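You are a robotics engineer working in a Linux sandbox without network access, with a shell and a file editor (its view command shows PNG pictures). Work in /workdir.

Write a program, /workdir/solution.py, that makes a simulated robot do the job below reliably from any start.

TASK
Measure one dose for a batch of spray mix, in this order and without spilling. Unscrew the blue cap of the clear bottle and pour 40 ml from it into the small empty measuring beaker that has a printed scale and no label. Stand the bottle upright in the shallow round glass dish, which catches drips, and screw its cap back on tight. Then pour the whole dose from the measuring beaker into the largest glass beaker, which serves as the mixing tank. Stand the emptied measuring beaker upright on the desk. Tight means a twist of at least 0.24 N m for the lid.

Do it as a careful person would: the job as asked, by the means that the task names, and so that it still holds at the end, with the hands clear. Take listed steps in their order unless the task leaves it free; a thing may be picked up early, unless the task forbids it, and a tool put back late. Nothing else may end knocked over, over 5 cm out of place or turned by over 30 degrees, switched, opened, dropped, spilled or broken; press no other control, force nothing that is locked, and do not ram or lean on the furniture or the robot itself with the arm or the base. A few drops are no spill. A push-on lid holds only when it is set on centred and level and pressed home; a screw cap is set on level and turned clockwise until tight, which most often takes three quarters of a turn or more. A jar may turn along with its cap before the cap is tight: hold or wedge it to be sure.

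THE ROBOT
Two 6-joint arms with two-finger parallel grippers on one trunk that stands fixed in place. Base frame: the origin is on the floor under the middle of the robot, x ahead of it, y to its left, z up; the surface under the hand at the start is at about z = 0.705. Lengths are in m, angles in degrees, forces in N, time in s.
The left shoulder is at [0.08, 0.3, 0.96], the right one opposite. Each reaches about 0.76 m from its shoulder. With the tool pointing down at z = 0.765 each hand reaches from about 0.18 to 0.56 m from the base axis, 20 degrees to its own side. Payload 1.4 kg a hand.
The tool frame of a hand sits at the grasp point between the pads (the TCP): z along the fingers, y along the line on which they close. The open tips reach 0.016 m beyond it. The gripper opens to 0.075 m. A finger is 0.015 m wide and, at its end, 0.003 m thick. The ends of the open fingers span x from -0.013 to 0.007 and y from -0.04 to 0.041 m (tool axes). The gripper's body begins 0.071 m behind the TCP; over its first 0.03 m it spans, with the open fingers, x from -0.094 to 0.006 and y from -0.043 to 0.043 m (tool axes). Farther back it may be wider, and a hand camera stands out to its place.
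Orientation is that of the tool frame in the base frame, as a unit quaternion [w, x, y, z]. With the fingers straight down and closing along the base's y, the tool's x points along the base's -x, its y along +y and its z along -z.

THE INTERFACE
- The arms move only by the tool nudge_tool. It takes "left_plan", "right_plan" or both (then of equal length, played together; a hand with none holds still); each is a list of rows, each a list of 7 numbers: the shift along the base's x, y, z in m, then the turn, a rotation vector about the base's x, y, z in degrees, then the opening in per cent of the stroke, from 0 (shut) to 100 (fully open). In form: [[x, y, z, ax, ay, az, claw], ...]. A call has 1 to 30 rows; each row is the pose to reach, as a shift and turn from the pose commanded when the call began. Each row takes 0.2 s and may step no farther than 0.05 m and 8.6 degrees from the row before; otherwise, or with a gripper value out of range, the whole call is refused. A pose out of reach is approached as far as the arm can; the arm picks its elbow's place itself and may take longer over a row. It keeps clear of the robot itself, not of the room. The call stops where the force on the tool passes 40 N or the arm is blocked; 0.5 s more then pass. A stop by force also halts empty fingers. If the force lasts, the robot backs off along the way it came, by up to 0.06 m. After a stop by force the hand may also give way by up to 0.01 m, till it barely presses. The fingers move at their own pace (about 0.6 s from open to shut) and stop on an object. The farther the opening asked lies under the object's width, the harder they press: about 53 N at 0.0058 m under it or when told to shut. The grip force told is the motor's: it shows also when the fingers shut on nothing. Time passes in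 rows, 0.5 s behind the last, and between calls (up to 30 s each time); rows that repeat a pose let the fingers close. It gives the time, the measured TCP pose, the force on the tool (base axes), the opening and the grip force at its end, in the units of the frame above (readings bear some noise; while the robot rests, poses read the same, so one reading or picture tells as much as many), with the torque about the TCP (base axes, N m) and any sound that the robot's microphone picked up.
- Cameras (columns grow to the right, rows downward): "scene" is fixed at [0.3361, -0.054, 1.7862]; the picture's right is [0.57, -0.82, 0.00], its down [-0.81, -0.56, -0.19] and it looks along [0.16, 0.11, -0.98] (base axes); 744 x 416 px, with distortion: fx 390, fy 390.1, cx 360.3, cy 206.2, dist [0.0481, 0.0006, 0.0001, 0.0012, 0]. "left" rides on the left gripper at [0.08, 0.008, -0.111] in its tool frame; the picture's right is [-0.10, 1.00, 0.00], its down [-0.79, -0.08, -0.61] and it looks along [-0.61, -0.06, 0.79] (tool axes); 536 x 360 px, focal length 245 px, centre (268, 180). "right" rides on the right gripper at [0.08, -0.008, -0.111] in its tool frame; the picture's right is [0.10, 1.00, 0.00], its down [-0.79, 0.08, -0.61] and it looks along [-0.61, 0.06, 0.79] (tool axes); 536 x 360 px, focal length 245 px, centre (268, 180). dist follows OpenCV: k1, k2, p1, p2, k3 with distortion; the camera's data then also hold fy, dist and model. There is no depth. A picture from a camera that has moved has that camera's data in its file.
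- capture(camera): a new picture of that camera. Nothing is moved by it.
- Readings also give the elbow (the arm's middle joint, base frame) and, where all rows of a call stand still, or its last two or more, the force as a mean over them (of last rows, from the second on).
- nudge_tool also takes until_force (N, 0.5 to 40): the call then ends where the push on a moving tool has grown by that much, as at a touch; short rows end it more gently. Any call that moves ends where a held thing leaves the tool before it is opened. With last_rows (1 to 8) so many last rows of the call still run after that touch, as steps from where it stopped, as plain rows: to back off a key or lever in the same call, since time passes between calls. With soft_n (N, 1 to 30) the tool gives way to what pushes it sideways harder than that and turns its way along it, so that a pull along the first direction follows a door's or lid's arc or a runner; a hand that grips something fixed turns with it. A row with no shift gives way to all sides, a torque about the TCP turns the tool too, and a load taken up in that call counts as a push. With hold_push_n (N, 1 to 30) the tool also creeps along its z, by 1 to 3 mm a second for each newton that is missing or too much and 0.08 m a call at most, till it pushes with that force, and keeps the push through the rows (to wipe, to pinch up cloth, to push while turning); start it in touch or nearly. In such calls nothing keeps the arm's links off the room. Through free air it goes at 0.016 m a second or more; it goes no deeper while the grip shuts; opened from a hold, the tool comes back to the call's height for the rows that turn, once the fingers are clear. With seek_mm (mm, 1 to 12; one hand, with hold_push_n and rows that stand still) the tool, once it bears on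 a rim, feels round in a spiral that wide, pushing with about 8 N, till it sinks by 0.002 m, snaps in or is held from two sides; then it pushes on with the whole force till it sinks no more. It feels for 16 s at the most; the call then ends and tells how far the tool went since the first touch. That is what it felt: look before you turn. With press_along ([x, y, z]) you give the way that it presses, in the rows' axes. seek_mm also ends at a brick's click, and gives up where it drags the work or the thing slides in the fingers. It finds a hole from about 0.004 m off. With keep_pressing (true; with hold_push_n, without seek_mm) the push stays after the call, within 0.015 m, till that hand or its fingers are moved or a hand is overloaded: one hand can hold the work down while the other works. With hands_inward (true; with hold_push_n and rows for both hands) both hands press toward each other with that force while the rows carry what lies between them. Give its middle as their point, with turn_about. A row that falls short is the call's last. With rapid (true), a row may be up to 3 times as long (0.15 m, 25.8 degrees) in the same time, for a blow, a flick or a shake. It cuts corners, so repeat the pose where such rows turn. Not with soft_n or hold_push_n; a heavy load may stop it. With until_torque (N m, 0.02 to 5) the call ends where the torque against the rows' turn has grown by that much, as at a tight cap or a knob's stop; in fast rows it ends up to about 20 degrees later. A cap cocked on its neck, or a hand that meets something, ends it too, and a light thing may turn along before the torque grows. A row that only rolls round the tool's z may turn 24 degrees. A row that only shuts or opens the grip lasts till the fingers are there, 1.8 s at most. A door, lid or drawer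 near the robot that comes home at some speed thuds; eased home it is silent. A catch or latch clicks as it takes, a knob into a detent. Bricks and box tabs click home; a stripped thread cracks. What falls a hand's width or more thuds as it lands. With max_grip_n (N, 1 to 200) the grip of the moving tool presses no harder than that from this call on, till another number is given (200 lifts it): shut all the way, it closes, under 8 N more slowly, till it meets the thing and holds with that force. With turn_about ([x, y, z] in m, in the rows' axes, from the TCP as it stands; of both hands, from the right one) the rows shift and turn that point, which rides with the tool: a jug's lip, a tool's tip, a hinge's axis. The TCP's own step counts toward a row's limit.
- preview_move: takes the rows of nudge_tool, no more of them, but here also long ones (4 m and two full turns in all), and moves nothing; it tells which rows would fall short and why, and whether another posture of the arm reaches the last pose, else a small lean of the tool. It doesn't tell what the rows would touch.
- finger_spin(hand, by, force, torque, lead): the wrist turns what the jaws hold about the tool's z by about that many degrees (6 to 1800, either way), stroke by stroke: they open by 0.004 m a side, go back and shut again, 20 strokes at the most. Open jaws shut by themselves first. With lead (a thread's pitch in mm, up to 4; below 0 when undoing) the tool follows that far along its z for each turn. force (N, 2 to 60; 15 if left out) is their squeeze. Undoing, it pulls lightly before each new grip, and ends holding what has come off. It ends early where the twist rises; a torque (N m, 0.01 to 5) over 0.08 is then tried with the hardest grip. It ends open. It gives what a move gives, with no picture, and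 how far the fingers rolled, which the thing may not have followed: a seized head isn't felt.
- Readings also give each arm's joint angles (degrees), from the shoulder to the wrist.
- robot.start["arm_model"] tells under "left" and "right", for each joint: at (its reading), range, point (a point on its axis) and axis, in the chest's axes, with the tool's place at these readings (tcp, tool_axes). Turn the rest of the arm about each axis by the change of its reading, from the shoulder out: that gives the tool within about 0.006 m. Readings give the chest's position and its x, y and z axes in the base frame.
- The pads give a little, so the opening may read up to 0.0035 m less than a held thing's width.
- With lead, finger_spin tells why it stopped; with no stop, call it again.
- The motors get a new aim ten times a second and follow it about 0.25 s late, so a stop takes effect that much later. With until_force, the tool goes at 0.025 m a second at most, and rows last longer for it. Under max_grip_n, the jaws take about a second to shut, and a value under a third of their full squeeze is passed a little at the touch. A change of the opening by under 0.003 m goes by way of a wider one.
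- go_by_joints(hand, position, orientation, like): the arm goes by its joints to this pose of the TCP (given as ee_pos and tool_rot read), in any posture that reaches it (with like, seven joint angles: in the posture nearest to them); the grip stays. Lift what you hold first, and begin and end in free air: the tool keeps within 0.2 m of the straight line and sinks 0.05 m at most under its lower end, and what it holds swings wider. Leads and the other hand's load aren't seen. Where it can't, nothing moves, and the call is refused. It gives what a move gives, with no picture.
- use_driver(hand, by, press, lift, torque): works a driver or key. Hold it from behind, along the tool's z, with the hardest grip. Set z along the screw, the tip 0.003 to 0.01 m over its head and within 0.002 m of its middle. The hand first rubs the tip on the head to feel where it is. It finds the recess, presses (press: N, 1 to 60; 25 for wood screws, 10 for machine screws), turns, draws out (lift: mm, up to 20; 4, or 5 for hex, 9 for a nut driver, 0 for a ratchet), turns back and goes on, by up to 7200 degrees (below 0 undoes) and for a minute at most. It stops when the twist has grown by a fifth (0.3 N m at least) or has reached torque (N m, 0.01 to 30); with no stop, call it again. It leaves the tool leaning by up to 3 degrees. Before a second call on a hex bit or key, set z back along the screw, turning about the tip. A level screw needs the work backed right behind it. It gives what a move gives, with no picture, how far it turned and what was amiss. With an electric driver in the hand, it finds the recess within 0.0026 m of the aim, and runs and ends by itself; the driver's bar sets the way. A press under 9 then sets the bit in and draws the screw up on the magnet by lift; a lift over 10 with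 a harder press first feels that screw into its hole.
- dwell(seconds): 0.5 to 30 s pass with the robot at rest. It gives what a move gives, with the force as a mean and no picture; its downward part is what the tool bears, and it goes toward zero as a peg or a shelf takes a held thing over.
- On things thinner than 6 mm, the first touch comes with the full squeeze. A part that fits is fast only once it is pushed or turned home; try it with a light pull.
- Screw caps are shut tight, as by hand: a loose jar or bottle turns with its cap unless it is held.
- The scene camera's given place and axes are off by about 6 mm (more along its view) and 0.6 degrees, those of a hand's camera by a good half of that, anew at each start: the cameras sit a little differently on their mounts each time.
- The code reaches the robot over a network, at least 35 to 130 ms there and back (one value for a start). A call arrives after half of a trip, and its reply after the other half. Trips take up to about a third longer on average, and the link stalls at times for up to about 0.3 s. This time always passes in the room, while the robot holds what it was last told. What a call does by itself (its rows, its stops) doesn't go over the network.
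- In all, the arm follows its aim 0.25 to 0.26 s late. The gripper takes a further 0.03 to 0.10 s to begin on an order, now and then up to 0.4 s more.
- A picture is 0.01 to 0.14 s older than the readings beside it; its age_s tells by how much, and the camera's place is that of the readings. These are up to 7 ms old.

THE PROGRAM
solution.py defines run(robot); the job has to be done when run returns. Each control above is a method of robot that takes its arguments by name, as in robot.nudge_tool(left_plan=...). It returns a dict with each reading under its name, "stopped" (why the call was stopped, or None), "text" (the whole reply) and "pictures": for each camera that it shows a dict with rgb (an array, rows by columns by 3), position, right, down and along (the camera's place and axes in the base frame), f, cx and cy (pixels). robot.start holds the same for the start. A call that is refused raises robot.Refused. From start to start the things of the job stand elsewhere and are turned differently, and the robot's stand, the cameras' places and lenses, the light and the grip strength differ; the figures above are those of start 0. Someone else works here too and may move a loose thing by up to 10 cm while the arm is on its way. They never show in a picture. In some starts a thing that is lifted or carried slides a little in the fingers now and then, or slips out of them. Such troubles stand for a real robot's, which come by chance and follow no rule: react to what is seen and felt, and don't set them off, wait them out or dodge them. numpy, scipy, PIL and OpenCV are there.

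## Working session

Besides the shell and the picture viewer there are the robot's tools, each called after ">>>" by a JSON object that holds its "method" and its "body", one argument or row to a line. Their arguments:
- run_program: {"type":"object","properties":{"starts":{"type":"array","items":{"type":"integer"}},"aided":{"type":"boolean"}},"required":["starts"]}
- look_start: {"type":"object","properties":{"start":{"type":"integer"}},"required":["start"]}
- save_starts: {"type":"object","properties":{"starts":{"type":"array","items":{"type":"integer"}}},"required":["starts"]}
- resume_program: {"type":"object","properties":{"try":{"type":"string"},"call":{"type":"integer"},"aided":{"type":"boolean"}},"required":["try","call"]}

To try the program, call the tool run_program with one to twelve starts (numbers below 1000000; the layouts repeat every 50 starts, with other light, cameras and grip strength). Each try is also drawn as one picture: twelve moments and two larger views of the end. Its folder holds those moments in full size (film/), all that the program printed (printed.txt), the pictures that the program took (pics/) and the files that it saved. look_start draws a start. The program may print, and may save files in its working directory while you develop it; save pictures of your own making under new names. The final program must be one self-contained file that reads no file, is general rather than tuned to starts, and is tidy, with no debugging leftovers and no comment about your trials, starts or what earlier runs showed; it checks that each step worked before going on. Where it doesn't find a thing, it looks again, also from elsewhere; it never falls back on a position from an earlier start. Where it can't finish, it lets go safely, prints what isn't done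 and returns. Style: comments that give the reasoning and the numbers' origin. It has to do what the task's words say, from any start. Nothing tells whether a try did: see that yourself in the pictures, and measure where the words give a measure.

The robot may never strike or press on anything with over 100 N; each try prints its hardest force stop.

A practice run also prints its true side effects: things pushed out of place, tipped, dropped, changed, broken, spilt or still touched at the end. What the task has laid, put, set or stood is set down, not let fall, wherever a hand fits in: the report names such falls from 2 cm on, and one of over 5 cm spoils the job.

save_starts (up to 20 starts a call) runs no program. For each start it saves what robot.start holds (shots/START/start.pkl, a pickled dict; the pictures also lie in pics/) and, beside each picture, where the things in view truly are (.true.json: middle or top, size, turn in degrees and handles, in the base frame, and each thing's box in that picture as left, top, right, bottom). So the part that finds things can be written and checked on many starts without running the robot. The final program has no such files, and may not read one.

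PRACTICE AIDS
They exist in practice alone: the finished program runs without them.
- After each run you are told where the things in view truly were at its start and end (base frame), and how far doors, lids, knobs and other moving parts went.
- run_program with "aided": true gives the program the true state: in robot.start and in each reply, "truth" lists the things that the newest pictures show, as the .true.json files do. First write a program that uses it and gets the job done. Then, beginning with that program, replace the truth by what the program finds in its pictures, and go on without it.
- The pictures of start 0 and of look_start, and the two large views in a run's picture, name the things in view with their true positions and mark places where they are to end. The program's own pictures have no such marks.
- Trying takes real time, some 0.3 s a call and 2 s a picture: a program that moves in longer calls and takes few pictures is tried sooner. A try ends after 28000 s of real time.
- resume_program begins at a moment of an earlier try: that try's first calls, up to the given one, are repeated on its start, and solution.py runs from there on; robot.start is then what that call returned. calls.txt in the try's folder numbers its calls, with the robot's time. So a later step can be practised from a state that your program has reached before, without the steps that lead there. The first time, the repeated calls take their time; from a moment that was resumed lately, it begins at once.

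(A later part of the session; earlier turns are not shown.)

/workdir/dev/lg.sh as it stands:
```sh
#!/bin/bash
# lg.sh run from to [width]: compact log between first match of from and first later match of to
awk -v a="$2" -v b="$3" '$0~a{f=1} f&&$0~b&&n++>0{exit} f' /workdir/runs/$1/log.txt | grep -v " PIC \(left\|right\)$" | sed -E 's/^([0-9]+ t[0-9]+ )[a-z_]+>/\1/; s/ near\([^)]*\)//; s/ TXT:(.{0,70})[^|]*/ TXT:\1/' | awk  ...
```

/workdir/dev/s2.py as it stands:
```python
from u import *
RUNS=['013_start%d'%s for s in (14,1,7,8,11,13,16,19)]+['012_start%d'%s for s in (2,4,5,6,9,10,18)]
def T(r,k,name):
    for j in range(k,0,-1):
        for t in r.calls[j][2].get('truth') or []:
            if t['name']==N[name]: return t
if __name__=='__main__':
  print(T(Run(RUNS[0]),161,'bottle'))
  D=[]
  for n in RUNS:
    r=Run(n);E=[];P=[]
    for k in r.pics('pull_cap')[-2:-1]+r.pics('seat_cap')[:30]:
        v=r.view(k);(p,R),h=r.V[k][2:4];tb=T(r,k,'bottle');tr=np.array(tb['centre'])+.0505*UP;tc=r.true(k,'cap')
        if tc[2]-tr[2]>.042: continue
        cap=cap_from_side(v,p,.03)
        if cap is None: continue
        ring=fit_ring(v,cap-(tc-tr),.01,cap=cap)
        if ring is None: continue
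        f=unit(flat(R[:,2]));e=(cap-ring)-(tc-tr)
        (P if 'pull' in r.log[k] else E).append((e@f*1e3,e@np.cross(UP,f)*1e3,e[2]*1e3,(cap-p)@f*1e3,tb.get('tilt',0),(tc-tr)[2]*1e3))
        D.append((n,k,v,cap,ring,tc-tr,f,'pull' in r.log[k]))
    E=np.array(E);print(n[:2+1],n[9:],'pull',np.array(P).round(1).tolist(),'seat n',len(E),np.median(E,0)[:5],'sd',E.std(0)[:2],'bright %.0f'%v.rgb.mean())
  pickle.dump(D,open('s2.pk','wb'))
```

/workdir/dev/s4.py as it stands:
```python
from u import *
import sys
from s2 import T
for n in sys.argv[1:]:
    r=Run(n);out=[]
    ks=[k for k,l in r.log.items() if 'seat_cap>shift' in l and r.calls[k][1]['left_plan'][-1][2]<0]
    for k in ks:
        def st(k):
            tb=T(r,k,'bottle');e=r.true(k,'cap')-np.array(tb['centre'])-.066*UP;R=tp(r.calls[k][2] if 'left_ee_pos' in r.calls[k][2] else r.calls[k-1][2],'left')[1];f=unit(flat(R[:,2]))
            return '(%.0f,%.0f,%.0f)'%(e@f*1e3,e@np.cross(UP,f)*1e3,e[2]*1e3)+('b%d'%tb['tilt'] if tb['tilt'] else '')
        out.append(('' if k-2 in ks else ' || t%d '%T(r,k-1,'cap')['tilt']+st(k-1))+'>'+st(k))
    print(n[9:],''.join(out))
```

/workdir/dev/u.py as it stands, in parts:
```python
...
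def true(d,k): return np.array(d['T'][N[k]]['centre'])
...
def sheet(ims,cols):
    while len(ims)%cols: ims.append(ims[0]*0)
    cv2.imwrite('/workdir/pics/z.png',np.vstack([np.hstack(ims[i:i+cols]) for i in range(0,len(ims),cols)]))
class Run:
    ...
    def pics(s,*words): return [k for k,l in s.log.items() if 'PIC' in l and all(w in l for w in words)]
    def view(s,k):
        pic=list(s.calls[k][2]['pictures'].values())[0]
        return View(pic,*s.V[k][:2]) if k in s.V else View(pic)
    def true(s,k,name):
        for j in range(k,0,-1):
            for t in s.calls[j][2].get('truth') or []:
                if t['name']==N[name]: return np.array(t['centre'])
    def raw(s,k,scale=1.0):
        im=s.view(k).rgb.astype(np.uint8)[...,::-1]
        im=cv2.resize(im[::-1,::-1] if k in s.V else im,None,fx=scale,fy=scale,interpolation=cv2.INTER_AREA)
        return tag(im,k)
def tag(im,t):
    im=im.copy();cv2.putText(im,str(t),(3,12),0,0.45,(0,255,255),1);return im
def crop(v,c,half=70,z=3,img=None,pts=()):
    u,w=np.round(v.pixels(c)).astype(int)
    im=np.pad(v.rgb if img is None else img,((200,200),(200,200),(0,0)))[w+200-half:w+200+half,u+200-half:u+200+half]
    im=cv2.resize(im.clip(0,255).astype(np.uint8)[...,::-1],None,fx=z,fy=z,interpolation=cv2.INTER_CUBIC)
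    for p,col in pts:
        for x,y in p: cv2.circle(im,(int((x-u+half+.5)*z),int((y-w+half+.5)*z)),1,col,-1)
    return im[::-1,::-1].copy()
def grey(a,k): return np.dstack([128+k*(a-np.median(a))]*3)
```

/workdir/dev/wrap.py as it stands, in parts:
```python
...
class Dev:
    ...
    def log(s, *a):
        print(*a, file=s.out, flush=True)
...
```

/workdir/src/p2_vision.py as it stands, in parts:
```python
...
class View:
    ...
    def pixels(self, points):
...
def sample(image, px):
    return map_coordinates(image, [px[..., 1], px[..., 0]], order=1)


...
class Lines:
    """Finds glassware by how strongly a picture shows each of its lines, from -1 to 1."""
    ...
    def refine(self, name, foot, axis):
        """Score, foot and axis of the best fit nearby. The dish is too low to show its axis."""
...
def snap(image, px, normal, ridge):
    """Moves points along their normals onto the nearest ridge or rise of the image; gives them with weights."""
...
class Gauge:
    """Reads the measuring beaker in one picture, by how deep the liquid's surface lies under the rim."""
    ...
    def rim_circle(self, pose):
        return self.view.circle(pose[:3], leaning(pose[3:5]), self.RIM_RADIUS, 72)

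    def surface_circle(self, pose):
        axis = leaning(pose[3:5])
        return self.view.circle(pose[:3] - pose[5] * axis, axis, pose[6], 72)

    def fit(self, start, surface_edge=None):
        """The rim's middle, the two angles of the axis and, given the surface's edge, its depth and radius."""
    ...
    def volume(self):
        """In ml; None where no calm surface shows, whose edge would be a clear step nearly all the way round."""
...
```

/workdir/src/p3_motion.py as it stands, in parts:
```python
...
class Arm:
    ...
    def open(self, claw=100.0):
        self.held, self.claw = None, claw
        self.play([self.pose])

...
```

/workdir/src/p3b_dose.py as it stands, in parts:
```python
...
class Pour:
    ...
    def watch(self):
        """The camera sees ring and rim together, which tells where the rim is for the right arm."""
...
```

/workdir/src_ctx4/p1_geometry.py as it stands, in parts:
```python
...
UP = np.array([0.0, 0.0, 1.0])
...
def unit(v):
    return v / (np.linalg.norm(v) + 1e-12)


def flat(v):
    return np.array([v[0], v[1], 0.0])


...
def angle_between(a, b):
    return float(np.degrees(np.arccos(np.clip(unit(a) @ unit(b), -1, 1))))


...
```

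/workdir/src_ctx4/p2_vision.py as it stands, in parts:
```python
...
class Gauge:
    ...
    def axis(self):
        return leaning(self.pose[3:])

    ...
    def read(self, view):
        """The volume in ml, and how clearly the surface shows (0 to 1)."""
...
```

```bash
cd /workdir/dev && python s4.py 014_start{1,8,14,16,15,17,53,50} 2>&1 | cut -c1-700; cd ..; dev/lg.sh 014_start14 'seat_cap' 'screw_tight' 200 | head -50
```

```text
1  || t6 (-0,1,11)>(4,-0,9)>(8,-1,9)b1 || t6 (-0,-1,10)b1>(1,-0,-0)b1
8  || t2 (0,0,10)>(0,0,-1)
14  || t4 (2,-1,11)>(8,0,9)>(15,1,9) || t5 (-2,0,10)>(2,-0,8)>(5,2,8) || t4 (4,-1,8)>(11,-0,9)>(17,1,9) || t4 (0,-1,11)>(6,0,8)>(14,3,9) || t4 (-1,1,11)>(0,0,-0)
16  || t2 (1,-1,10)>(7,-1,10)>(8,-1,10) || t2 (-2,-1,8)>(-1,-1,-1)b1
15  || t4 (-2,-1,12)>(0,0,1)
17  || t2 (-2,1,11)>(6,2,9)>(13,2,9) || t2 (-4,-0,10)>(0,0,-1)b1
53  || t7 (-2,0,9)>(-2,0,8)>(0,0,1)
50  || t5 (-3,-0,12)>(1,1,9)>(1,0,-1)b1

152 t189 seat_cap>travel L8 d(-57,-256,90) r(-14,-16,-46) c0 ->(363,-180,901) F(-5,9,0) M(-3,-6,0) o32.4  |L(367,-163,885) t5 y25
153 t190 seat_cap>settle L1 d(2,-4,-1) r(-1,-0,-1) c0 ->(365,-185,901) F(-4,6,-1) M(2,5,4) o32.4  |L(369,-168,884) t4 y25
154 t191 seat_cap>wait L2 d(0,0,0) r(0,0,0) c0 ->(365,-185,901) F(-3,4,0) M(3,4,5) o32.4  {cap_from_side -> (362.3,-181.1,896.5)} {fit_ring -> (362.6,-177.2,838.4) ax(-3,1,57)}
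156 t192 seat_cap L1 d(-3,6,-8) r(0,-0,0) c0 ->(363,-181,889) F(4,-6,-1) M(6,-2,4) o32.4  |L(366,-164,871) t4 y24 {cap_from_side -> (360.0,-176.8,884.7)} {fit_ring -> (363.1,-176.9,838.3) ax(-3,1,57)}
158 t193 seat_cap L1 d(0,2,-8) r(0,-0,0) c0 ->(362,-181,885) F(1,-2,1) M(4,5,-1) o32.4  |L(366,-165,868) t4 y24 {cap_from_side -> (359.7,-177.4,881.1)} {fit_ring -> (362.8,-177.8,837.5) ax(-3,2,57)}
160 t194 seat_cap L1 d(0,2,-8) r(0,0,0) c0 ->(361,-180,880) F(-4,6,0) M(-10,-4,-10) o32.4  |L(366,-164,863) t3 y24 {cap_from_side -> (358.7,-176.5,875.3)} {fit_ring -> (361.6,-177.7,837.1) ax(-3,2,57)
162 t195 seat_cap L1 d(1,1,-8) r(0,0,0) c0 ->(362,-179,871) F(-0,-1,2) M(8,6,1) o32.4  |L(365,-163,854) t4 y24 {cap_from_side -> (359.7,-174.9,866.9)} {fit_ring -> (362.6,-176.9,837.0) ax(-4,2,57)}
164 t196 seat_cap L1 d(1,0,-4) r(-0,-0,0) c0 ->(363,-179,869) F(0,-1,2) M(10,4,0) o32.4  |L(365,-164,852) t4 y24 {cap_from_side -> (360.2,-175.2,864.5)} {fit_ring -> (363.3,-177.3,836.6) ax(-4,3,57)}
166 t198 seat_cap>shift L5 d(0,0,-14) r(0,0,0) c0 ->(366,-184,866) F(-1,-0,4) M(9,10,1) o32.4  |L(370,-169,850) t2 y24 {cap_from_side -> (363.9,-181.1,861.7)} {fit_ring -> (362.2,-176.4,836.4) ax(-3,2
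168 t200 seat_cap>shift L5 d(0,0,-14) r(0,0,0) c0 ->(370,-190,866) F(-1,0,7) M(19,11,5) o32.4  |L(374,-175,850) t1 y24 {cap_from_side -> (367.5,-186.5,861.1)} {fit_ring -> (361.7,-176.3,835.9) ax(-4,3
170 t201 seat_cap>shift L2 d(0,0,25) r(0,0,0) c0 ->(368,-187,867) F(-2,3,-0) M(-8,-3,1) o32.4  |L(371,-171,850) t2 y24
171 t202 seat_cap>settle L2 d(-5,7,26) r(2,1,0) c0 ->(357,-169,874) F(-1,1,-3) M(-5,-6,-1) o32.4  |L(359,-153,857) t8 y25
172 t203 seat_cap>settle L2 d(6,-10,20) r(-3,-2,0) c0 ->(361,-178,892) F(-2,4,-2) M(-3,-3,-6) o32.4  |L(364,-161,874) t5 y25
173 t204 seat_cap>wait L2 d(0,0,0) r(0,0,0) c0 ->(362,-178,893) F(-0,0,-2) M(2,1,-1) o32.4  |L(365,-162,876) t5 y25 {cap_from_side -> (359.1,-174.3,889.2)} {fit_ring -> (363.6,-177.0,839.0) ax(-4,2,57
175 t205 seat_cap L1 d(-1,2,-8) r(-1,-1,-0) c0 ->(363,-179,891) F(4,-7,-0) M(7,8,4) o32.4  |L(366,-163,873) t4 y25 {cap_from_side -> (360.6,-175.2,886.7)} {fit_ring -> (364.0,-177.4,838.8) ax(-4,2,57)
177 t206 seat_cap L1 d(-1,3,-8) r(1,0,-0) c0 ->(361,-176,884) F(3,-5,-0) M(2,5,2) o32.4  |L(363,-160,867) t4 y24 {cap_from_side -> (358.7,-171.8,880.1)} {fit_ring -> (364.1,-177.0,838.1) ax(-3,2,57)}
179 t207 seat_cap L1 d(2,-1,-8) r(0,0,0) c0 ->(362,-177,884) F(-2,2,-0) M(-4,-2,-1) o32.4  |L(365,-161,867) t3 y24 {cap_from_side -> (359.9,-173.0,880.1)} {fit_ring -> (364.3,-177.3,837.6) ax(-3,1,57)
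181 t208 seat_cap L1 d(1,-0,-8) r(1,1,0) c0 ->(363,-176,878) F(-3,2,1) M(5,3,2) o32.4  |L(365,-161,862) t4 y24 {cap_from_side -> (360.1,-172.5,874.2)} {fit_ring -> (364.2,-177.0,837.1) ax(-3,2,57)}
183 t209 seat_cap L1 d(0,0,-8) r(0,0,0) c0 ->(362,-176,868) F(-1,2,0) M(2,5,-1) o32.4  |L(365,-160,852) t5 y24 {cap_from_side -> (359.8,-172.2,864.2)} {fit_ring -> (363.2,-176.4,837.4) ax(-4,3,57)}
185 t211 seat_cap>shift L5 d(0,0,-14) r(0,0,0) c0 ->(365,-180,866) F(1,-0,3) M(14,17,-2) o32.4  |L(367,-164,849) t4 y24 {cap_from_side -> (362.2,-176.1,861.1)} {fit_ring -> (362.7,-176.4,836.8) ax(-4,
187 t213 seat_cap>shift L5 d(0,0,-13) r(0,0,0) c0 ->(367,-183,866) F(-1,3,6) M(19,15,-5) o32.4  |B(367,-164,775) t0 y90 |L(371,-167,849) t2 y24 {cap_from_side -> (364.5,-179.4,860.9)} {fit_ring -> (36
189 t214 seat_cap>shift L2 d(0,0,24) r(0,0,0) c0 ->(365,-181,867) F(-1,2,-1) M(-10,-3,0) o32.4  |L(369,-165,850) t3 y24
190 t215 seat_cap>settle L2 d(-3,5,26) r(1,1,-0) c0 ->(359,-169,877) F(-0,-0,-4) M(-2,-9,3) o32.4  |L(361,-153,860) t7 y24
191 t216 seat_cap>settle L1 d(3,-7,17) r(-2,-2,-0) c0 ->(362,-176,896) F(-1,2,-1) M(-4,2,-4) o32.4  |L(365,-160,878) t5 y24
192 t217 seat_cap>wait L2 d(0,0,0) r(0,0,0) c0 ->(362,-176,896) F(1,-1,-2) M(3,1,-4) o32.4  {cap_from_side -> (359.9,-172.3,891.7)} {fit_ring -> (365.3,-179.6,839.0) ax(-4,2,57)}
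194 t218 seat_cap L1 d(2,-6,-8) r(-0,-0,0) c0 ->(367,-183,904) F(-4,5,0) M(2,6,-5) o32.4  |L(371,-166,887) t3 y25 {cap_from_side -> (364.2,-179.2,899.7)} {fit_ring -> (364.4,-179.4,838.5) ax(-3,1,57)}
196 t219 seat_cap L1 d(-3,0,-8) r(1,1,-0) c0 ->(366,-184,895) F(-3,7,1) M(-3,2,-7) o32.4  |L(370,-167,878) t4 y25 {cap_from_side -> (363.1,-180.6,890.4)} {fit_ring -> (363.3,-180.1,837.7) ax(-4,2,57)}
198 t220 seat_cap L1 d(-3,1,-8) r(1,0,-0) c0 ->(362,-183,888) F(-5,8,-1) M(-10,-10,-4) o32.4  |L(367,-166,871) t4 y25 {cap_from_side -> (360.0,-179.0,883.3)} {fit_ring -> (363.1,-180.5,837.3) ax(-3,1,
200 t221 seat_cap L1 d(1,-1,-8) r(0,0,-0) c0 ->(363,-184,880) F(-2,5,2) M(8,3,-5) o32.4  |L(367,-166,863) t4 y25 {cap_from_side -> (360.1,-179.8,875.5)} {fit_ring -> (362.7,-180.9,837.0) ax(-3,2,57)}
202 t222 seat_cap L1 d(1,-1,-8) r(-0,-0,-0) c0 ->(365,-185,874) F(2,-3,2) M(9,5,7) o32.4  |L(369,-169,857) t4 y24 {cap_from_side -> (362.8,-181.2,869.9)} {fit_ring -> (364.0,-179.6,837.2) ax(-3,2,57)}
204 t223 seat_cap L1 d(-0,2,-6) r(0,0,-0) c0 ->(364,-184,867) F(-0,-0,1) M(7,6,1) o32.4  |L(368,-168,850) t4 y24 {cap_from_side -> (361.1,-180.5,862.8)} {fit_ring -> (362.9,-180.2,836.9) ax(-4,3,57)}
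206 t225 seat_cap>shift L5 d(0,0,-14) r(0,0,0) c0 ->(368,-190,867) F(-1,2,5) M(14,5,3) o32.4  |L(372,-174,850) t2 y24 {cap_from_side -> (365.4,-186.8,861.8)} {fit_ring -> (362.4,-179.8,836.3) ax(-3,2,
208 t226 seat_cap>shift L5 d(0,0,-13) r(0,0,0) c0 ->(371,-195,866) F(0,2,6) M(19,16,3) o32.4  |L(376,-179,850) t1 y24 {cap_from_side -> (368.6,-191.8,861.0)} {fit_ring -> (361.7,-179.7,835.6) ax(-3,2,
210 t228 seat_cap>shift L2 d(0,0,27) r(0,0,0) c0 ->(369,-192,867) F(-0,0,1) M(-3,-1,4) o32.4  |L(374,-176,850) t2 y24
211 t229 seat_cap>settle L2 d(-5,8,25) r(2,1,-0) c0 ->(357,-172,870) F(0,0,-4) M(-7,-9,3) o32.4  |L(360,-155,853) t8 y24
212 t230 seat_cap>settle L2 d(7,-13,22) r(-4,-2,0) c0 ->(363,-183,892) F(-1,3,-2) M(-3,3,-3) o32.4  |L(367,-165,874) t5 y24
213 t231 seat_cap>wait L2 d(0,0,0) r(0,0,0) c0 ->(363,-183,892) F(2,-0,-2) M(5,5,-4) o32.4  {cap_from_side -> (360.7,-179.2,888.0)} {fit_ring -> (363.8,-180.3,838.8) ax(-4,2,57)}
215 t232 seat_cap L1 d(-1,2,-8) r(-1,-0,-0) c0 ->(364,-186,892) F(4,-7,0) M(7,7,0) o32.4  |L(368,-169,874) t3 y24 {cap_from_side -> (361.5,-181.9,887.0)} {fit_ring -> (363.4,-180.3,838.5) ax(-3,2,57)}
217 t233 seat_cap L1 d(-2,5,-8) r(1,0,0) c0 ->(362,-180,884) F(3,-4,0) M(5,1,0) o32.4  |L(365,-164,866) t4 y24 {cap_from_side -> (359.7,-176.9,879.7)} {fit_ring -> (364.3,-179.6,838.2) ax(-3,2,57)}
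219 t234 seat_cap L1 d(2,0,-8) r(0,-0,0) c0 ->(363,-183,883) F(2,-2,3) M(6,8,-2) o32.4  |L(367,-166,866) t4 y24 {cap_from_side -> (360.6,-179.1,878.7)} {fit_ring -> (363.4,-179.9,837.2) ax(-3,1,57)}
221 t235 seat_cap L1 d(-0,2,-8) r(1,0,0) c0 ->(364,-181,880) F(-2,4,1) M(-4,4,3) o32.4  |L(366,-165,864) t4 y24 {cap_from_side -> (361.0,-177.5,875.8)} {fit_ring -> (364.4,-179.5,836.8) ax(-3,1,57)}
223 t236 seat_cap L1 d(1,1,-8) r(1,0,-0) c0 ->(363,-179,871) F(-4,5,-1) M(0,3,2) o32.4  |L(365,-164,855) t5 y24 {cap_from_side -> (360.5,-175.6,866.7)} {fit_ring -> (364.7,-179.3,836.8) ax(-4,3,57)}
225 t237 seat_cap L1 d(1,-1,-4) r(-0,-0,-0) c0 ->(364,-181,870) F(-1,0,1) M(7,8,0) o32.4  |L(366,-165,853) t4 y24 {cap_from_side -> (361.4,-177.1,865.6)} {fit_ring -> (364.4,-179.6,837.2) ax(-4,3,57)}
227 t238 seat_cap>shift L5 d(0,0,-14) r(0,0,0) c0 ->(366,-184,866) F(-1,0,3) M(7,10,4) o32.4  |L(370,-169,850) t3 y24 {cap_from_side -> (363.9,-180.7,861.8)} {fit_ring -> (363.5,-179.2,836.3) ax(-3,2,
229 t240 seat_cap>shift L5 d(0,0,-14) r(0,0,0) c0 ->(372,-190,866) F(-6,5,8) M(24,14,7) o32.4  |L(376,-175,850) t1 y24 {cap_from_side -> (369.9,-186.7,861.0)} {fit_ring -> (362.6,-178.1,835.7) ax(-3,2
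231 t241 seat_cap>shift L2 d(0,0,24) r(0,0,0) c0 ->(371,-188,867) F(-0,0,-1) M(-2,-2,0) o32.4  |L(374,-172,850) t2 y24
232 t243 lift>settle L4 d(0,0,40) r(0,0,0) c0 ->(364,-178,886) F(-1,-0,-4) M(-9,-1,-1) o32.4  |L(366,-162,869) t6 y24
233 t244 lift>settle L2 d(6,-10,21) r(-3,-2,0) c0 ->(370,-186,906) F(-1,2,-2) M(2,5,-3) o32.4  |L(372,-170,888) t3 y24 {recover TROUBLE the cap does not go over the neck} {plan_station (360,-160) 105 
234 t245 slide_dish R1 d(-7,5,-1) r(-0,-0,1) c0 ->(363,-160,777) F(2,-2,0) M(-14,6,-2) o62.8  |B(365,-163,776) t1 y89
```

```bash
cd /workdir && grep -n "seat_cap" runs/014_start14/log.txt | head -2 | cut -c1-120; grep -n "seat_cap" runs/014_start17/log.txt | head -1 | cut -c1-120; dev/lg.sh 014_start53 'seat_cap' 'ZZZ' 210 | grep -B6 -A12 "TROUBLE" | head -40; dev/lg.sh 014_start53 'meter' 'stand_in_dish' 330 | grep -o "{tip_to [^}]*}\|{volume[^}]*}\|{recover[^}]*}" | tr '\n' ' ' | sed 's/{tip_to //g; s/ read [0-9.]*}//g'
```

```text
251:152 t189 recap>seat_cap>travel L8 d(-57,-256,90) r(-14,-16,-46) c0 ->(363,-180,901) F(-5,9,0) M(-3,-6,0) o32.4  |L(3
252:153 t190 recap>seat_cap>settle L1 d(2,-4,-1) r(-1,-0,-1) c0 ->(365,-185,901) F(-4,6,-1) M(2,5,4) o32.4  |L(369,-168,
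281:178 t207 recap>seat_cap>travel L6 d(-105,-167,74) r(-19,-9,26) c0 ->(422,-78,893) F(6,-6,-1) M(6,7,-9) o32.2  |L(424
263 t317 screw_tight>twist L8 d(0,0,-1) r(0,-0,-60) c0 ->(382,-154,846) F(4,-4,8) M(30,-6,13) o31.9 until_torque=0.45 |L(380,-156,841) t6 y-19
264 t318 screw_tight>shift L2 d(0,0,16) r(0,0,0) c0 ->(382,-153,847) F(-8,5,1) M(-6,0,4) o31.9 
265 t319 screw_tight>regrip_cap>open L1 d(0,0,0) r(0,0,0) c72 ->(386,-147,840) F(-6,5,0) M(-4,8,1) o53.9  |B(381,-157,775) t0 y103 |L(381,-157,840) t0 y-19
266 t322 screw_tight>regrip_cap>twist L8 d(0,0,0) r(0,-0,59) c72 ->(384,-138,825) F(2,-1,-0) M(11,10,-10) o53.9  {cap_from_side -> None}
268 t323 open L1 d(0,0,0) r(0,0,0) c100 ->(387,-141,827) F(3,-2,-1) M(8,14,-3) o74.7 
269 t324 withdraw>settle L4 d(0,0,25) r(0,0,0) c100 ->(388,-142,849) F(1,-0,-3) M(-8,-4,-2) o74.7 
270 t326 withdraw>settle L4 d(-11,18,45) r(0,0,0) c100 ->(381,-127,898) F(3,-5,-1) M(-11,-9,5) o74.7  {recover TROUBLE the left hand's camera does not find the cap} {plan_station (379,-157) 104 -113}
271 t328 slide_dish R4 d(0,0,-1) r(-0,0,-11) c0 ->(381,-155,774) F(0,-0,2) M(-20,-13,12) o63.4  |B(381,-154,776) t1 y93 |L(381,-154,841) t1 y-29
272 t329 slide_dish R1 d(-1,-1,-2) r(-1,0,-0) c0 ->(380,-156,774) F(5,-1,0) M(-13,-1,13) o63.4 
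273 t330 straighten_bottle>relax R1 d(6,2,11) r(2,-1,-0) c0 ->(380,-156,774) F(1,1,-3) M(9,-3,-1) o63.4  |L(379,-154,841) t0 y-30
274 t330 straighten_bottle>open R1 d(0,0,0) r(0,0,0) c100 ->(379,-156,775) F(-1,1,-0) M(-1,-5,-1) o74.9 
275 t331 straighten_bottle>grip_bottle>settle R1 d(1,3,-1) r(-1,-0,-0) c100 ->(380,-154,773) F(5,-2,-4) M(9,-1,0) o74.9  {fit_cap -> (379.8,-155.6,840.2)}
277 t332 straighten_bottle>grip_bottle>settle R1 d(-1,2,5) r(-0,-0,0) c100 ->(380,-152,778) F(2,-0,-2) M(0,-7,1) o74.9 
278 t334 straighten_bottle>grip_bottle>shut_on R1 d(0,0,0) r(0,0,0) c0 ->(379,-152,779) F(2,-1,-1) M(7,-2,1) o63.7  {fit_cap -> (379.7,-155.5,840.3)}
280 t335 reach_for_cap>travel L2 d(-20,-1,-19) r(-4,-1,9) c100 ->(360,-126,880) F(5,-5,-1) M(10,6,-10) o74.7 
281 t336 reach_for_cap>wait L2 d(0,0,0) r(0,0,0) c100 ->(360,-126,880) F(3,-4,-1) M(5,6,-4) o74.7  {cap_from_side -> (381.9,-146.6,837.0)}
283 t338 reach_for_cap>grip_cap>settle L4 d(22,-21,-39) r(-1,-0,0) c100 ->(378,-145,848) F(-3,4,1) M(7,5,5) o74.7 
284 t339 reach_for_cap>grip_cap>settle L1 d(4,-1,-8) r(0,0,-0) c100 ->(382,-147,841) F(-4,6,1) M(-1,1,7) o74.7  {cap_from_side -> (386.3,-147.3,836.8)}
286 t340 reach_for_cap>grip_cap>settle L1 d(4,-0,-0) r(0,0,0) c100 ->(389,-149,844) F(-6,5,1) M(-5,-9,6) o74.7 
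35.0 58.0 66.0 70.0 {volume None calm 0.13 } 78.0 71.0 {volume None calm 0.12 } 80.0 73.0 {volume None calm 0.13 } 82.0 75.0 {volume None calm 0.13 } 84.0 77.0 {volume None calm 0.12 } 86.0 79.0 {volume None calm 0.11 } 88.0 81.0 {volume 11.5 calm 0.54 (64.5,23.2)} 89.8 82.8 {volume None calm 0.44 } 82.8 {volume None calm 0.35 } 0.0 {recover TROUBLE the liquid's surface does not show} 35.0 58.0 66.0 70.0 {volume 18.5 calm 0.68 (60.2,23.5)} 78.0 71.0 {volume 17.4 calm 0.66 (60.8,23.4)} 80.0 73.0 {volume 19.0 calm 0.68 (60.3,23.1)} 82.0 75.0 {volume 19.3 calm 0.68 (60.1,23.2)} 84.0 77.0 {volume 19.4 calm 0.67 (60.0,23.1)} 86.0 79.0 {volume 19.7 calm 0.64 (60.0,23.0)} 88.0 81.0 {volume 19.3 calm 0.65 (60.1,23.2)} 90.0 83.0 {volume 19.4 calm 0.65 (60.1,23.1)} 92.0 85.0 {volume 19.5 calm 0.69 (59.9,23.2)} 94.0 87.0 {volume 24.1 calm 0.73 (57.0,23.5)} 95.8 88.8 {volume 33.6 calm 0.62 (51.7,23.4)} 96.1 89.1 {volume 38.9 calm 0.53 (49.2,23.0)} 95.8 88.8 {volume 39.8 calm 0.51 (48.7,22.9)} 0.0 
```

```bash
cd /workdir/dev && cat > q1.py <<'EOF'
from u import *
from s2 import T
r=Run('014_start53');ks=r.pics('watch PIC')
ims=[]
for k in ks[7:11]+ks[12:14]+ks[-2:]:
    v=r.view(k);b=r.true(k,'beaker');print(k,T(r,k,'bottle')['tilt'],end='; ')
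    ims.append(tag(crop(v,b+.02*UP,75,2),k))
sheet(ims,4)
print(r.log[268][:200] if 268 in r.log else '')
cv2.imwrite('/workdir/pics/z2.png',r.raw(267))
EOF
python q1.py; cd ..; dev/lg.sh 014_start53 'meter' 'TROUBLE' 200 | grep tip_to | sed -E 's/ F\([^)]*\) M\([^)]*\)//' | sed -n '4p;12,22p'
```

```text
136 79; 139 81; 142 83; 144 83; 157 61; 159 65; 192 85; 195 85; 268 t323 recover>open L1 d(0,0,0) r(0,0,0) c100 ->(387,-141,827) F(3,-2,-1) M(8,14,-3) o74.7 

120 t120 meter>aim>tip_to R2 d(-2,2,0) r(-3,-3,-0) c0 ->(505,-48,803) o63.2  |B(505,-56,795) t69 y70 {tip_to 70.0 read 69.30} {fit_ring -> (470.0,-20.2,809.6) ax(-40,35,21)} {watch 
132 t143 meter>tip_to R12 d(0,-0,-8) r(5,5,0) c0 ->(507,-46,815) o63.2  |B(507,-51,807) t77 y65 {tip_to 77.0 read 77.25} {fit_ring -> (468.7,-16.5,815.5) ax(-44,34,14)} {watch ri
134 t146 meter>tip_to R8 d(-0,0,10) r(-6,-7,-0) c0 ->(507,-48,816) o63.2  |B(507,-56,808) t85 y58 {tip_to 86.0 read 85.03}
135 t149 meter>tip_to R12 d(0,-0,-8) r(5,5,0) c0 ->(507,-47,818) o63.2  |B(506,-52,810) t79 y63 {tip_to 79.0 read 79.20} {fit_ring -> (468.5,-16.9,816.8) ax(-44,34,13)} {watch ri
137 t151 meter>tip_to R8 d(-0,0,10) r(-6,-7,-0) c0 ->(507,-47,817) o63.2  |B(508,-55,808) t87 y56 {tip_to 88.0 read 87.17}
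138 t154 meter>tip_to R12 d(0,-0,-8) r(5,5,0) c0 ->(507,-48,817) o63.2  |B(507,-53,809) t81 y62 {tip_to 81.0 read 81.15} {fit_ring -> (468.3,-17.8,814.5) ax(-45,34,11)} {watch rim
140 t157 meter>tip_to R8 d(-1,1,10) r(-6,-6,-0) c0 ->(507,-48,819) o63.2  |B(507,-56,811) t88 y54 {tip_to 89.8 read 88.81}
141 t160 meter>tip_to R12 d(1,-1,-8) r(5,5,0) c0 ->(507,-46,820) o63.2  |B(507,-52,812) t83 y60 {tip_to 82.8 read 83.21} {fit_ring -> (467.8,-17.0,815.8) ax(-45,34,9)} {watch rim
143 t163 meter>tip_to R8 d(0,-1,-7) r(0,0,0) c0 ->(511,-47,821) o63.2  |B(510,-53,813) t83 y59 {tip_to 82.8 read 83.38} {fit_ring -> (471.6,-18.1,816.1) ax(-45,34,9)} {watch rim(
145 t167 tip_to R15 d(9,-12,2) r(56,61,-0) c0 ->(528,-56,821) o63.2  |B(527,-54,813) t2 y88 |L(404,102,808) t20 y-36 {tip_to 0.0 read 3.46} {recover TROUBLE the liquid's surfac
152 t178 meter>aim>tip_to R7 d(-0,2,16) r(-30,-18,0) c0 ->(492,-80,825) o63.3  |B(491,-85,811) t27 y73 {tip_to 35.0 read 31.53}
154 t180 meter>aim>tip_to R5 d(-2,8,-12) r(-20,-12,0) c0 ->(487,-72,807) o63.3  |B(488,-81,794) t53 y65 {tip_to 58.0 read 57.49} {fit_ring -> (465.9,-43.3,819.9) ax(-25,36,36)} 
```

View /workdir/pics/z.png

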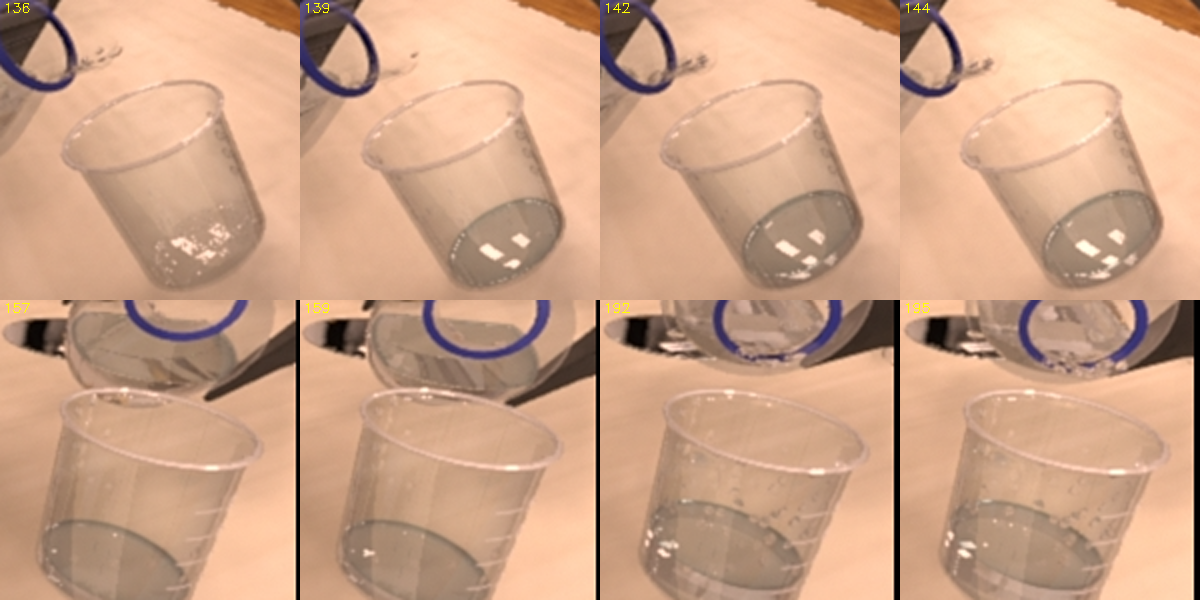

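```bash
cd /workdir/dev && cat > q2.py <<'EOF'
from u import *
import re
def gauges(n):
    """replays watch() for a run; yields k, view, refined, gauge"""
    r=Run(n);L=open('/workdir/runs/%s/log.txt'%n).read().split('\n');seen=None;out=[]
    for l in L:
        if l[:1].isdigit(): k=int(l.split()[0]);w='watch PIC' in l;ap='pour_dose>approach' in l
        m=re.match(r'    find beaker .* -> ([\d.]+) (\S+) axis(\S+)',l)
        if m and ap:
            v=r.view(k);f=np.array(eval(m[2]))/1e3;a=unit(np.r_[np.array(eval(m[3]))/57,1]);s,f,a=Lines(v).refine('beaker',f,a);seen=(f+.0705*a,a)
        if l[:1].isdigit() and w:
            v=r.view(k);s,f,a=Lines(v).refine('beaker',seen[0]-.0705*seen[1],seen[1]);g=Gauge(v,f+.0705*a,a);seen=g.rim,g.axis
            out.append((k,v,(s,f,a),g))
    return out
if __name__=='__main__':
    ims=[]
    for k,v,(s,f,a),g in gauges('014_start53'):
        vol=g.volume();print(k,'%.2f'%s,a[:2]*57,g.axis[:2]*57,g.rim*1e3,vol and round(vol,1),'%.2f'%g.clearness,g.fitted[3:5] if vol else '')
        if k in (139,142,144,195):
            p=np.r_[g.pose,{139:.0645,142:.060,144:.060,195:.049}[k],.0234]
            ims.append(crop(v,g.rim-.03*UP,60,3,grey(g.red,900),[(g.surface_circle(p)[0],(0,0,255)),(g.rim_circle(p)[0],(0,255,0))]))
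    sheet(ims,4)
EOF
python q2.py
```

```text
117 0.53 [3.7 1.3] [ 5.5 -0.2] [449.3  -6.1 780.8] None 0.08 
119 0.53 [3.9 1.1] [ 5.4 -0.4] [449.7  -5.9 780.9] None 0.10 
121 0.53 [4.1 1.2] [ 5.6 -0.5] [449.8  -5.3 781.3] None 0.13 
124 0.53 [3.9 1. ] [ 5.4 -0.4] [449.7  -5.7 781.1] None 0.12 
127 0.52 [4. 1.] [ 5.6 -0.5] [449.7  -5.  781.5] None 0.13 
130 0.53 [3.9 1.1] [ 5.2 -0.4] [449.3  -5.6 780.9] None 0.13 
133 0.52 [3.7 1.5] [ 5.5 -0.4] [449.3  -4.8 781.5] None 0.12 
136 0.53 [3.7 1.4] [ 5.3 -0.3] [449.5  -5.1 781.4] None 0.11 
139 0.53 [4.1 1.7] [ 5.3 -0.3] [449.6  -4.7 781.8] 11.5 0.54 [-0.1  3.9]
142 0.54 [4.  1.5] [ 5.4 -0.3] [449.5  -5.4 781.5] None 0.44 
144 0.52 [4.  1.7] [ 5.6 -0.5] [449.6  -3.8 782.4] None 0.35 
155 0.60 [2.4 0.3] [2.9 0.3] [446.3  -8.9 777.2] 18.3 0.74 [-0.   2.5]
157 0.62 [2.6 0.3] [2.8 0.4] [446.3  -9.2 777. ] 18.1 0.69 [-0.2  2.6]
159 0.63 [2.4 0.2] [2.9 0.4] [446.1  -8.7 777.2] 18.5 0.68 [-0.1  2.6]
162 0.63 [2.9 0.5] [2.9 0.3] [446.2  -8.2 777. ] 17.4 0.66 [-0.   2.5]
165 0.63 [2.6 0.4] [2.8 0.3] [445.9  -8.  777.1] 19.0 0.68 [-0.2  2.6]
168 0.62 [2.3 0.5] [2.8 0.3] [445.9  -8.  777.1] 19.3 0.68 [-0.2  2.6]
171 0.61 [2.8 0.4] [2.9 0.3] [445.7  -7.9 777.2] 19.4 0.67 [-0.1  2.7]
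174 0.62 [2.7 0.4] [3.  0.1] [445.4  -7.7 777.3] 19.7 0.64 [-0.2  2.8]
177 0.62 [2.8 0.3] [2.9 0.2] [445.5  -7.9 777.2] 19.3 0.65 [-0.2  2.7]
180 0.62 [2.6 0.3] [3.  0.1] [445.3  -8.2 777.2] 19.4 0.65 [-0.   2.6]
183 0.63 [3.  0.4] [3.  0.2] [445.2  -8.3 777.2] 19.5 0.69 [-0.2  2.7]
186 0.63 [2.6 0.3] [3.  0.1] [445.1  -8.2 777.2] 24.1 0.73 [-0.   2.7]
189 0.62 [2.5 0.5] [3.1 0.1] [445.1  -7.9 777.2] 33.6 0.62 [-0.1  3.1]
192 0.62 [2.4 0.4] [3.1 0.2] [445.2  -8.3 777. ] 38.9 0.53 [-0.1  2.7]
195 0.62 [2.4 0.4] [3.  0.1] [445.   -8.2 777.1] 39.8 0.51 [-0.   2.9]
```

View /workdir/pics/z.png

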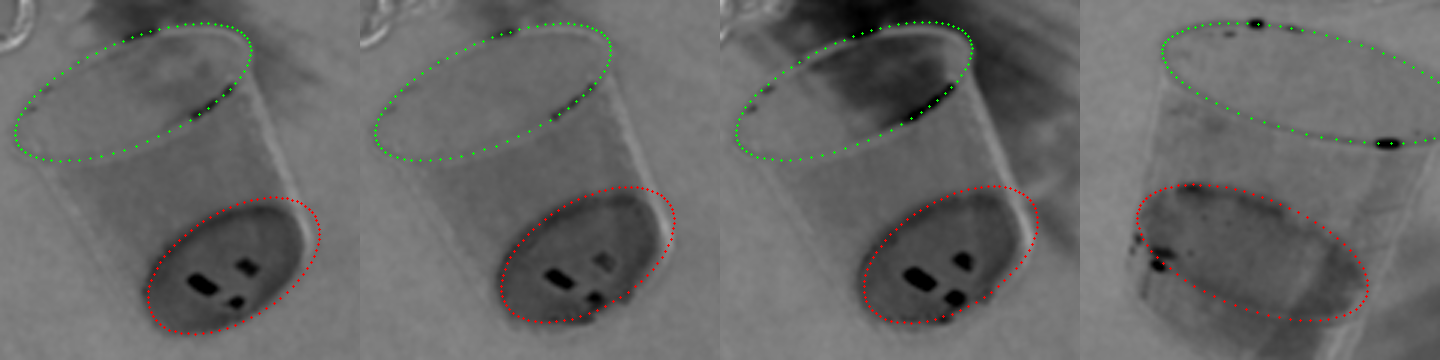

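```bash
cd /workdir/dev && cat > q3.py <<'EOF'
from u import *
from q2 import gauges
import os,multiprocessing as mp
def newvol(self):
    sight=unit(flat(self.rim-self.view.position))[:2]
    poses=[np.r_[self.rim,self.pose[3:]+lean*sight,depth,self.SURFACE_RADIUS] for depth in np.arange(0.015,0.07,0.0004) for lean in np.arange(-3,3.1,.75)]
    px,normal=(np.array(part) for part in zip(*map(self.surface_circle,poses)))
    steps=np.tanh((sample(self.red,px+1.8*normal)-sample(self.red,px-1.5*normal))/0.03).mean(1)
    pose=poses[steps.argmax()]
    for _ in range(3): pose=self.fit(pose,snap(self.red,*self.surface_circle(pose),ridge=False))
    return steps.max(),(self.EMPTY_DEPTH-pose[5]-(pose[6]-self.SURFACE_RADIUS))*self.ML_PER_M
def one(n):
    o=[]
    try:
        for k,v,_,g in gauges(n):
            vol=g.volume();c,w=newvol(g);o.append((k,g.clearness,vol,c,w))
    except Exception as e: return n,repr(e)
    return n,o
if __name__=='__main__':
    runs=sorted(d for d in os.listdir('/workdir/runs') if d[:3] in ('012','013','014'))
    with mp.Pool(4) as p: R=p.map(one,runs)
    pickle.dump(R,open('q3.pk','wb'))
    for n,o in R:
        if isinstance(o,str): print(n,o);continue
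        first=next((i for i,x in enumerate(o) if x[3]>.4),len(o))
        print(n[:3],n[9:].rjust(2),'empty max %.2f>%.2f'%(max([0]+[x[1] for x in o[:first]]),max([0]+[x[3] for x in o[:first]])),' '.join('%s/%.1f(%.0f>%.0f)'%(x[2] and round(x[2],1),x[4],100*x[1],100*x[3]) for x in o[first:][:3]+o[first:][3:][-2:]))
EOF
nproc; time python q3.py | cut -c1-200
```

```text
2
012  1 empty max 0.00>0.00 
012 10 empty max 0.23>0.30 11.0/11.0(79>84) 19.6/19.6(82>86) 32.5/32.5(80>85) 38.0/38.0(81>85) 40.1/40.1(84>89)
012 18 empty max 0.21>0.22 12.7/12.7(86>86) 22.9/22.9(82>82) 35.4/35.4(85>85) 39.6/39.6(81>83)
012  2 empty max 0.23>0.25 13.0/13.0(87>87) 24.3/24.3(86>86) 35.5/35.5(87>87) 40.5/40.5(88>89)
012  4 empty max 0.20>0.21 9.2/9.2(85>87) 17.4/17.4(86>86) 29.6/29.6(79>80) 38.3/38.3(87>87) 39.3/39.3(84>86)
012  5 empty max 0.16>0.28 15.8/15.8(82>82) 28.0/28.0(82>83) 37.4/37.4(83>83) 37.9/37.9(87>87) 40.6/40.6(87>87)
012  6 empty max 0.34>0.34 14.7/14.5(73>76) 27.2/27.2(74>74) 37.5/37.5(65>67) 38.8/38.8(68>69) 40.9/40.9(64>69)
012  9 empty max 0.21>0.24 8.1/8.1(84>85) 18.5/18.5(78>82) 32.4/32.4(84>84) 39.2/39.2(84>84)
013  1 empty max 0.20>0.28 13.9/13.9(87>89) 25.4/25.4(78>82) 35.9/35.9(82>84) 38.0/38.0(83>84) 41.2/41.2(85>86)
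013 11 empty max 0.25>0.25 16.9/16.9(84>84) 29.2/29.2(87>87) 37.8/37.8(88>88) 39.3/39.3(85>86)
013 13 empty max 0.25>0.25 16.5/16.5(87>89) 27.2/27.2(85>85) 36.2/36.2(86>86) 39.4/39.4(86>86)
013 14 empty max 0.31>0.31 17.2/17.2(78>78) 29.9/29.9(79>79) 37.3/37.3(74>74) 41.8/41.8(78>78)
013 16 empty max 0.20>0.22 17.3/17.2(75>78) 19.9/19.9(77>80) 29.1/29.1(80>82) 36.9/36.9(76>84) 39.6/39.6(75>77)
013 19 empty max 0.16>0.24 12.7/12.7(75>81) 22.9/22.9(73>77) 33.7/33.7(73>78) 39.8/39.8(77>79)
013  7 empty max 0.21>0.22 15.4/15.4(79>80) 26.8/26.8(82>82) 37.4/37.4(81>81) 38.0/38.0(78>78) 40.3/40.3(80>80)
013  8 empty max 0.23>0.26 12.9/12.9(80>80) 26.2/26.2(78>78) 36.1/36.1(78>78) 39.9/39.9(79>79)
014  1 empty max 0.19>0.28 10.1/10.1(85>87) 19.4/19.4(82>84) 32.4/32.4(84>87) 38.1/38.1(79>85) 39.7/39.7(84>86)
014 14 empty max 0.26>0.27 9.1/9.1(85>85) 19.5/19.5(79>79) 32.2/32.2(78>78) 38.9/38.9(80>80) 39.4/39.4(81>81)
014 15 empty max 0.19>0.21 15.3/15.3(78>80) 25.8/25.8(77>78) 36.4/36.4(83>83) 40.5/40.5(74>79)
014 16 empty max 0.20>0.23 9.9/9.9(75>79) 19.5/19.5(80>80) 32.5/32.2(75>79) 38.2/38.0(84>85) 41.0/41.0(82>82)
014 17 empty max 0.22>0.25 7.9/7.9(84>84) 15.5/15.5(82>83) 28.2/28.2(81>83) 38.1/38.1(85>85) 39.1/39.1(83>84)
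014 50 empty max 0.23>0.23 10.8/10.8(87>87) 22.7/22.7(88>88) 32.4/32.4(90>90) 38.7/38.7(83>83) 40.5/40.5(84>84)
014 53 empty max 0.13>0.24 11.5/5.7(54>69) None/12.9(44>71) None/20.7(35>62) 38.9/38.4(53>56) 39.8/39.3(51>54)
014  8 empty max 0.22>0.23 11.2/11.2(79>79) 22.1/22.1(79>79) 36.0/36.0(81>81) 37.2/37.2(81>84) 41.7/41.7(82>82)
real	1m2.805s
user	1m56.138s
sys	0m2.842s
```

```bash
cd /workdir/dev && cat > q4.py <<'EOF'
from u import *
from q2 import gauges
ims=[];ims2=[]
for k,v,_,g in gauges('014_start53'):
    if k not in (139,142,144,195): continue
    self=g
    sight=unit(flat(self.rim-self.view.position))[:2]
    poses=[np.r_[self.rim,self.pose[3:]+lean*sight,depth,self.SURFACE_RADIUS] for depth in np.arange(0.015,0.07,0.0004) for lean in np.arange(-3,3.1,.75)]
    px,normal=(np.array(part) for part in zip(*map(self.surface_circle,poses)))
    steps=np.tanh((sample(self.red,px+1.8*normal)-sample(self.red,px-1.5*normal))/0.03).mean(1)
    pose=poses[steps.argmax()];print(k,pose[3:5],pose[5:]*1e3,end=' -> ')
    for _ in range(3): e=snap(self.red,*self.surface_circle(pose),ridge=False);pose=self.fit(pose,e)
    print(pose[3:5],pose[5:]*1e3,(pose[:3]-g.rim)*1e3,v.rgb[tuple(np.round(v.pixels(g.rim+.04*np.cross(UP,np.r_[sight,0]))).astype(int)[::-1])], 'elev',90-angle_between(v.position-g.rim+.06*UP,UP), np.linalg.norm(v.position-g.rim))
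    ims.append(crop(v,g.rim-.035*UP,50,4,grey(g.red,900),[(e[0][e[2]>.3],(0,0,255)),(g.rim_edge[0][g.rim_edge[2]>.3],(0,255,0))]))
    ims2.append(crop(v,g.rim-.035*UP,50,4,None,[(g.surface_circle(pose)[0][::2],(0,0,255)),(g.rim_circle(pose)[0][::2],(0,255,0))]))
sheet(ims[1:]+ims2[1:],3)
EOF
python q4.py
```

```text
139 [-0.4  2.4] [63.8 23.4] -> [-2.   3.8] [68. 23.] [-0.6 -6.4 -3.6] [208. 163. 131.] elev 39.75766981650257 0.21005364304374893
142 [-0.4  2.5] [60.6 23.4] -> [-2.3  3.9] [63.6 23.3] [-0.6 -6.2 -3.5] [201. 158. 127.] elev 39.72122521962753 0.21082263641241888
144 [-0.1  2.7] [59.8 23.4] -> [0.3 4.3] [58.9 23.5] [-0.1 -0.9 -0.5] [221. 174. 140.] elev 39.769913226525794 0.20901185510419418
195 [0.6 1.7] [50.2 23.4] -> [0.1 2.7] [48.9 22.9] [ 0.1 -0.2 -0.1] [231. 181. 146.] elev 39.147921047370374 0.21242550869072688
```

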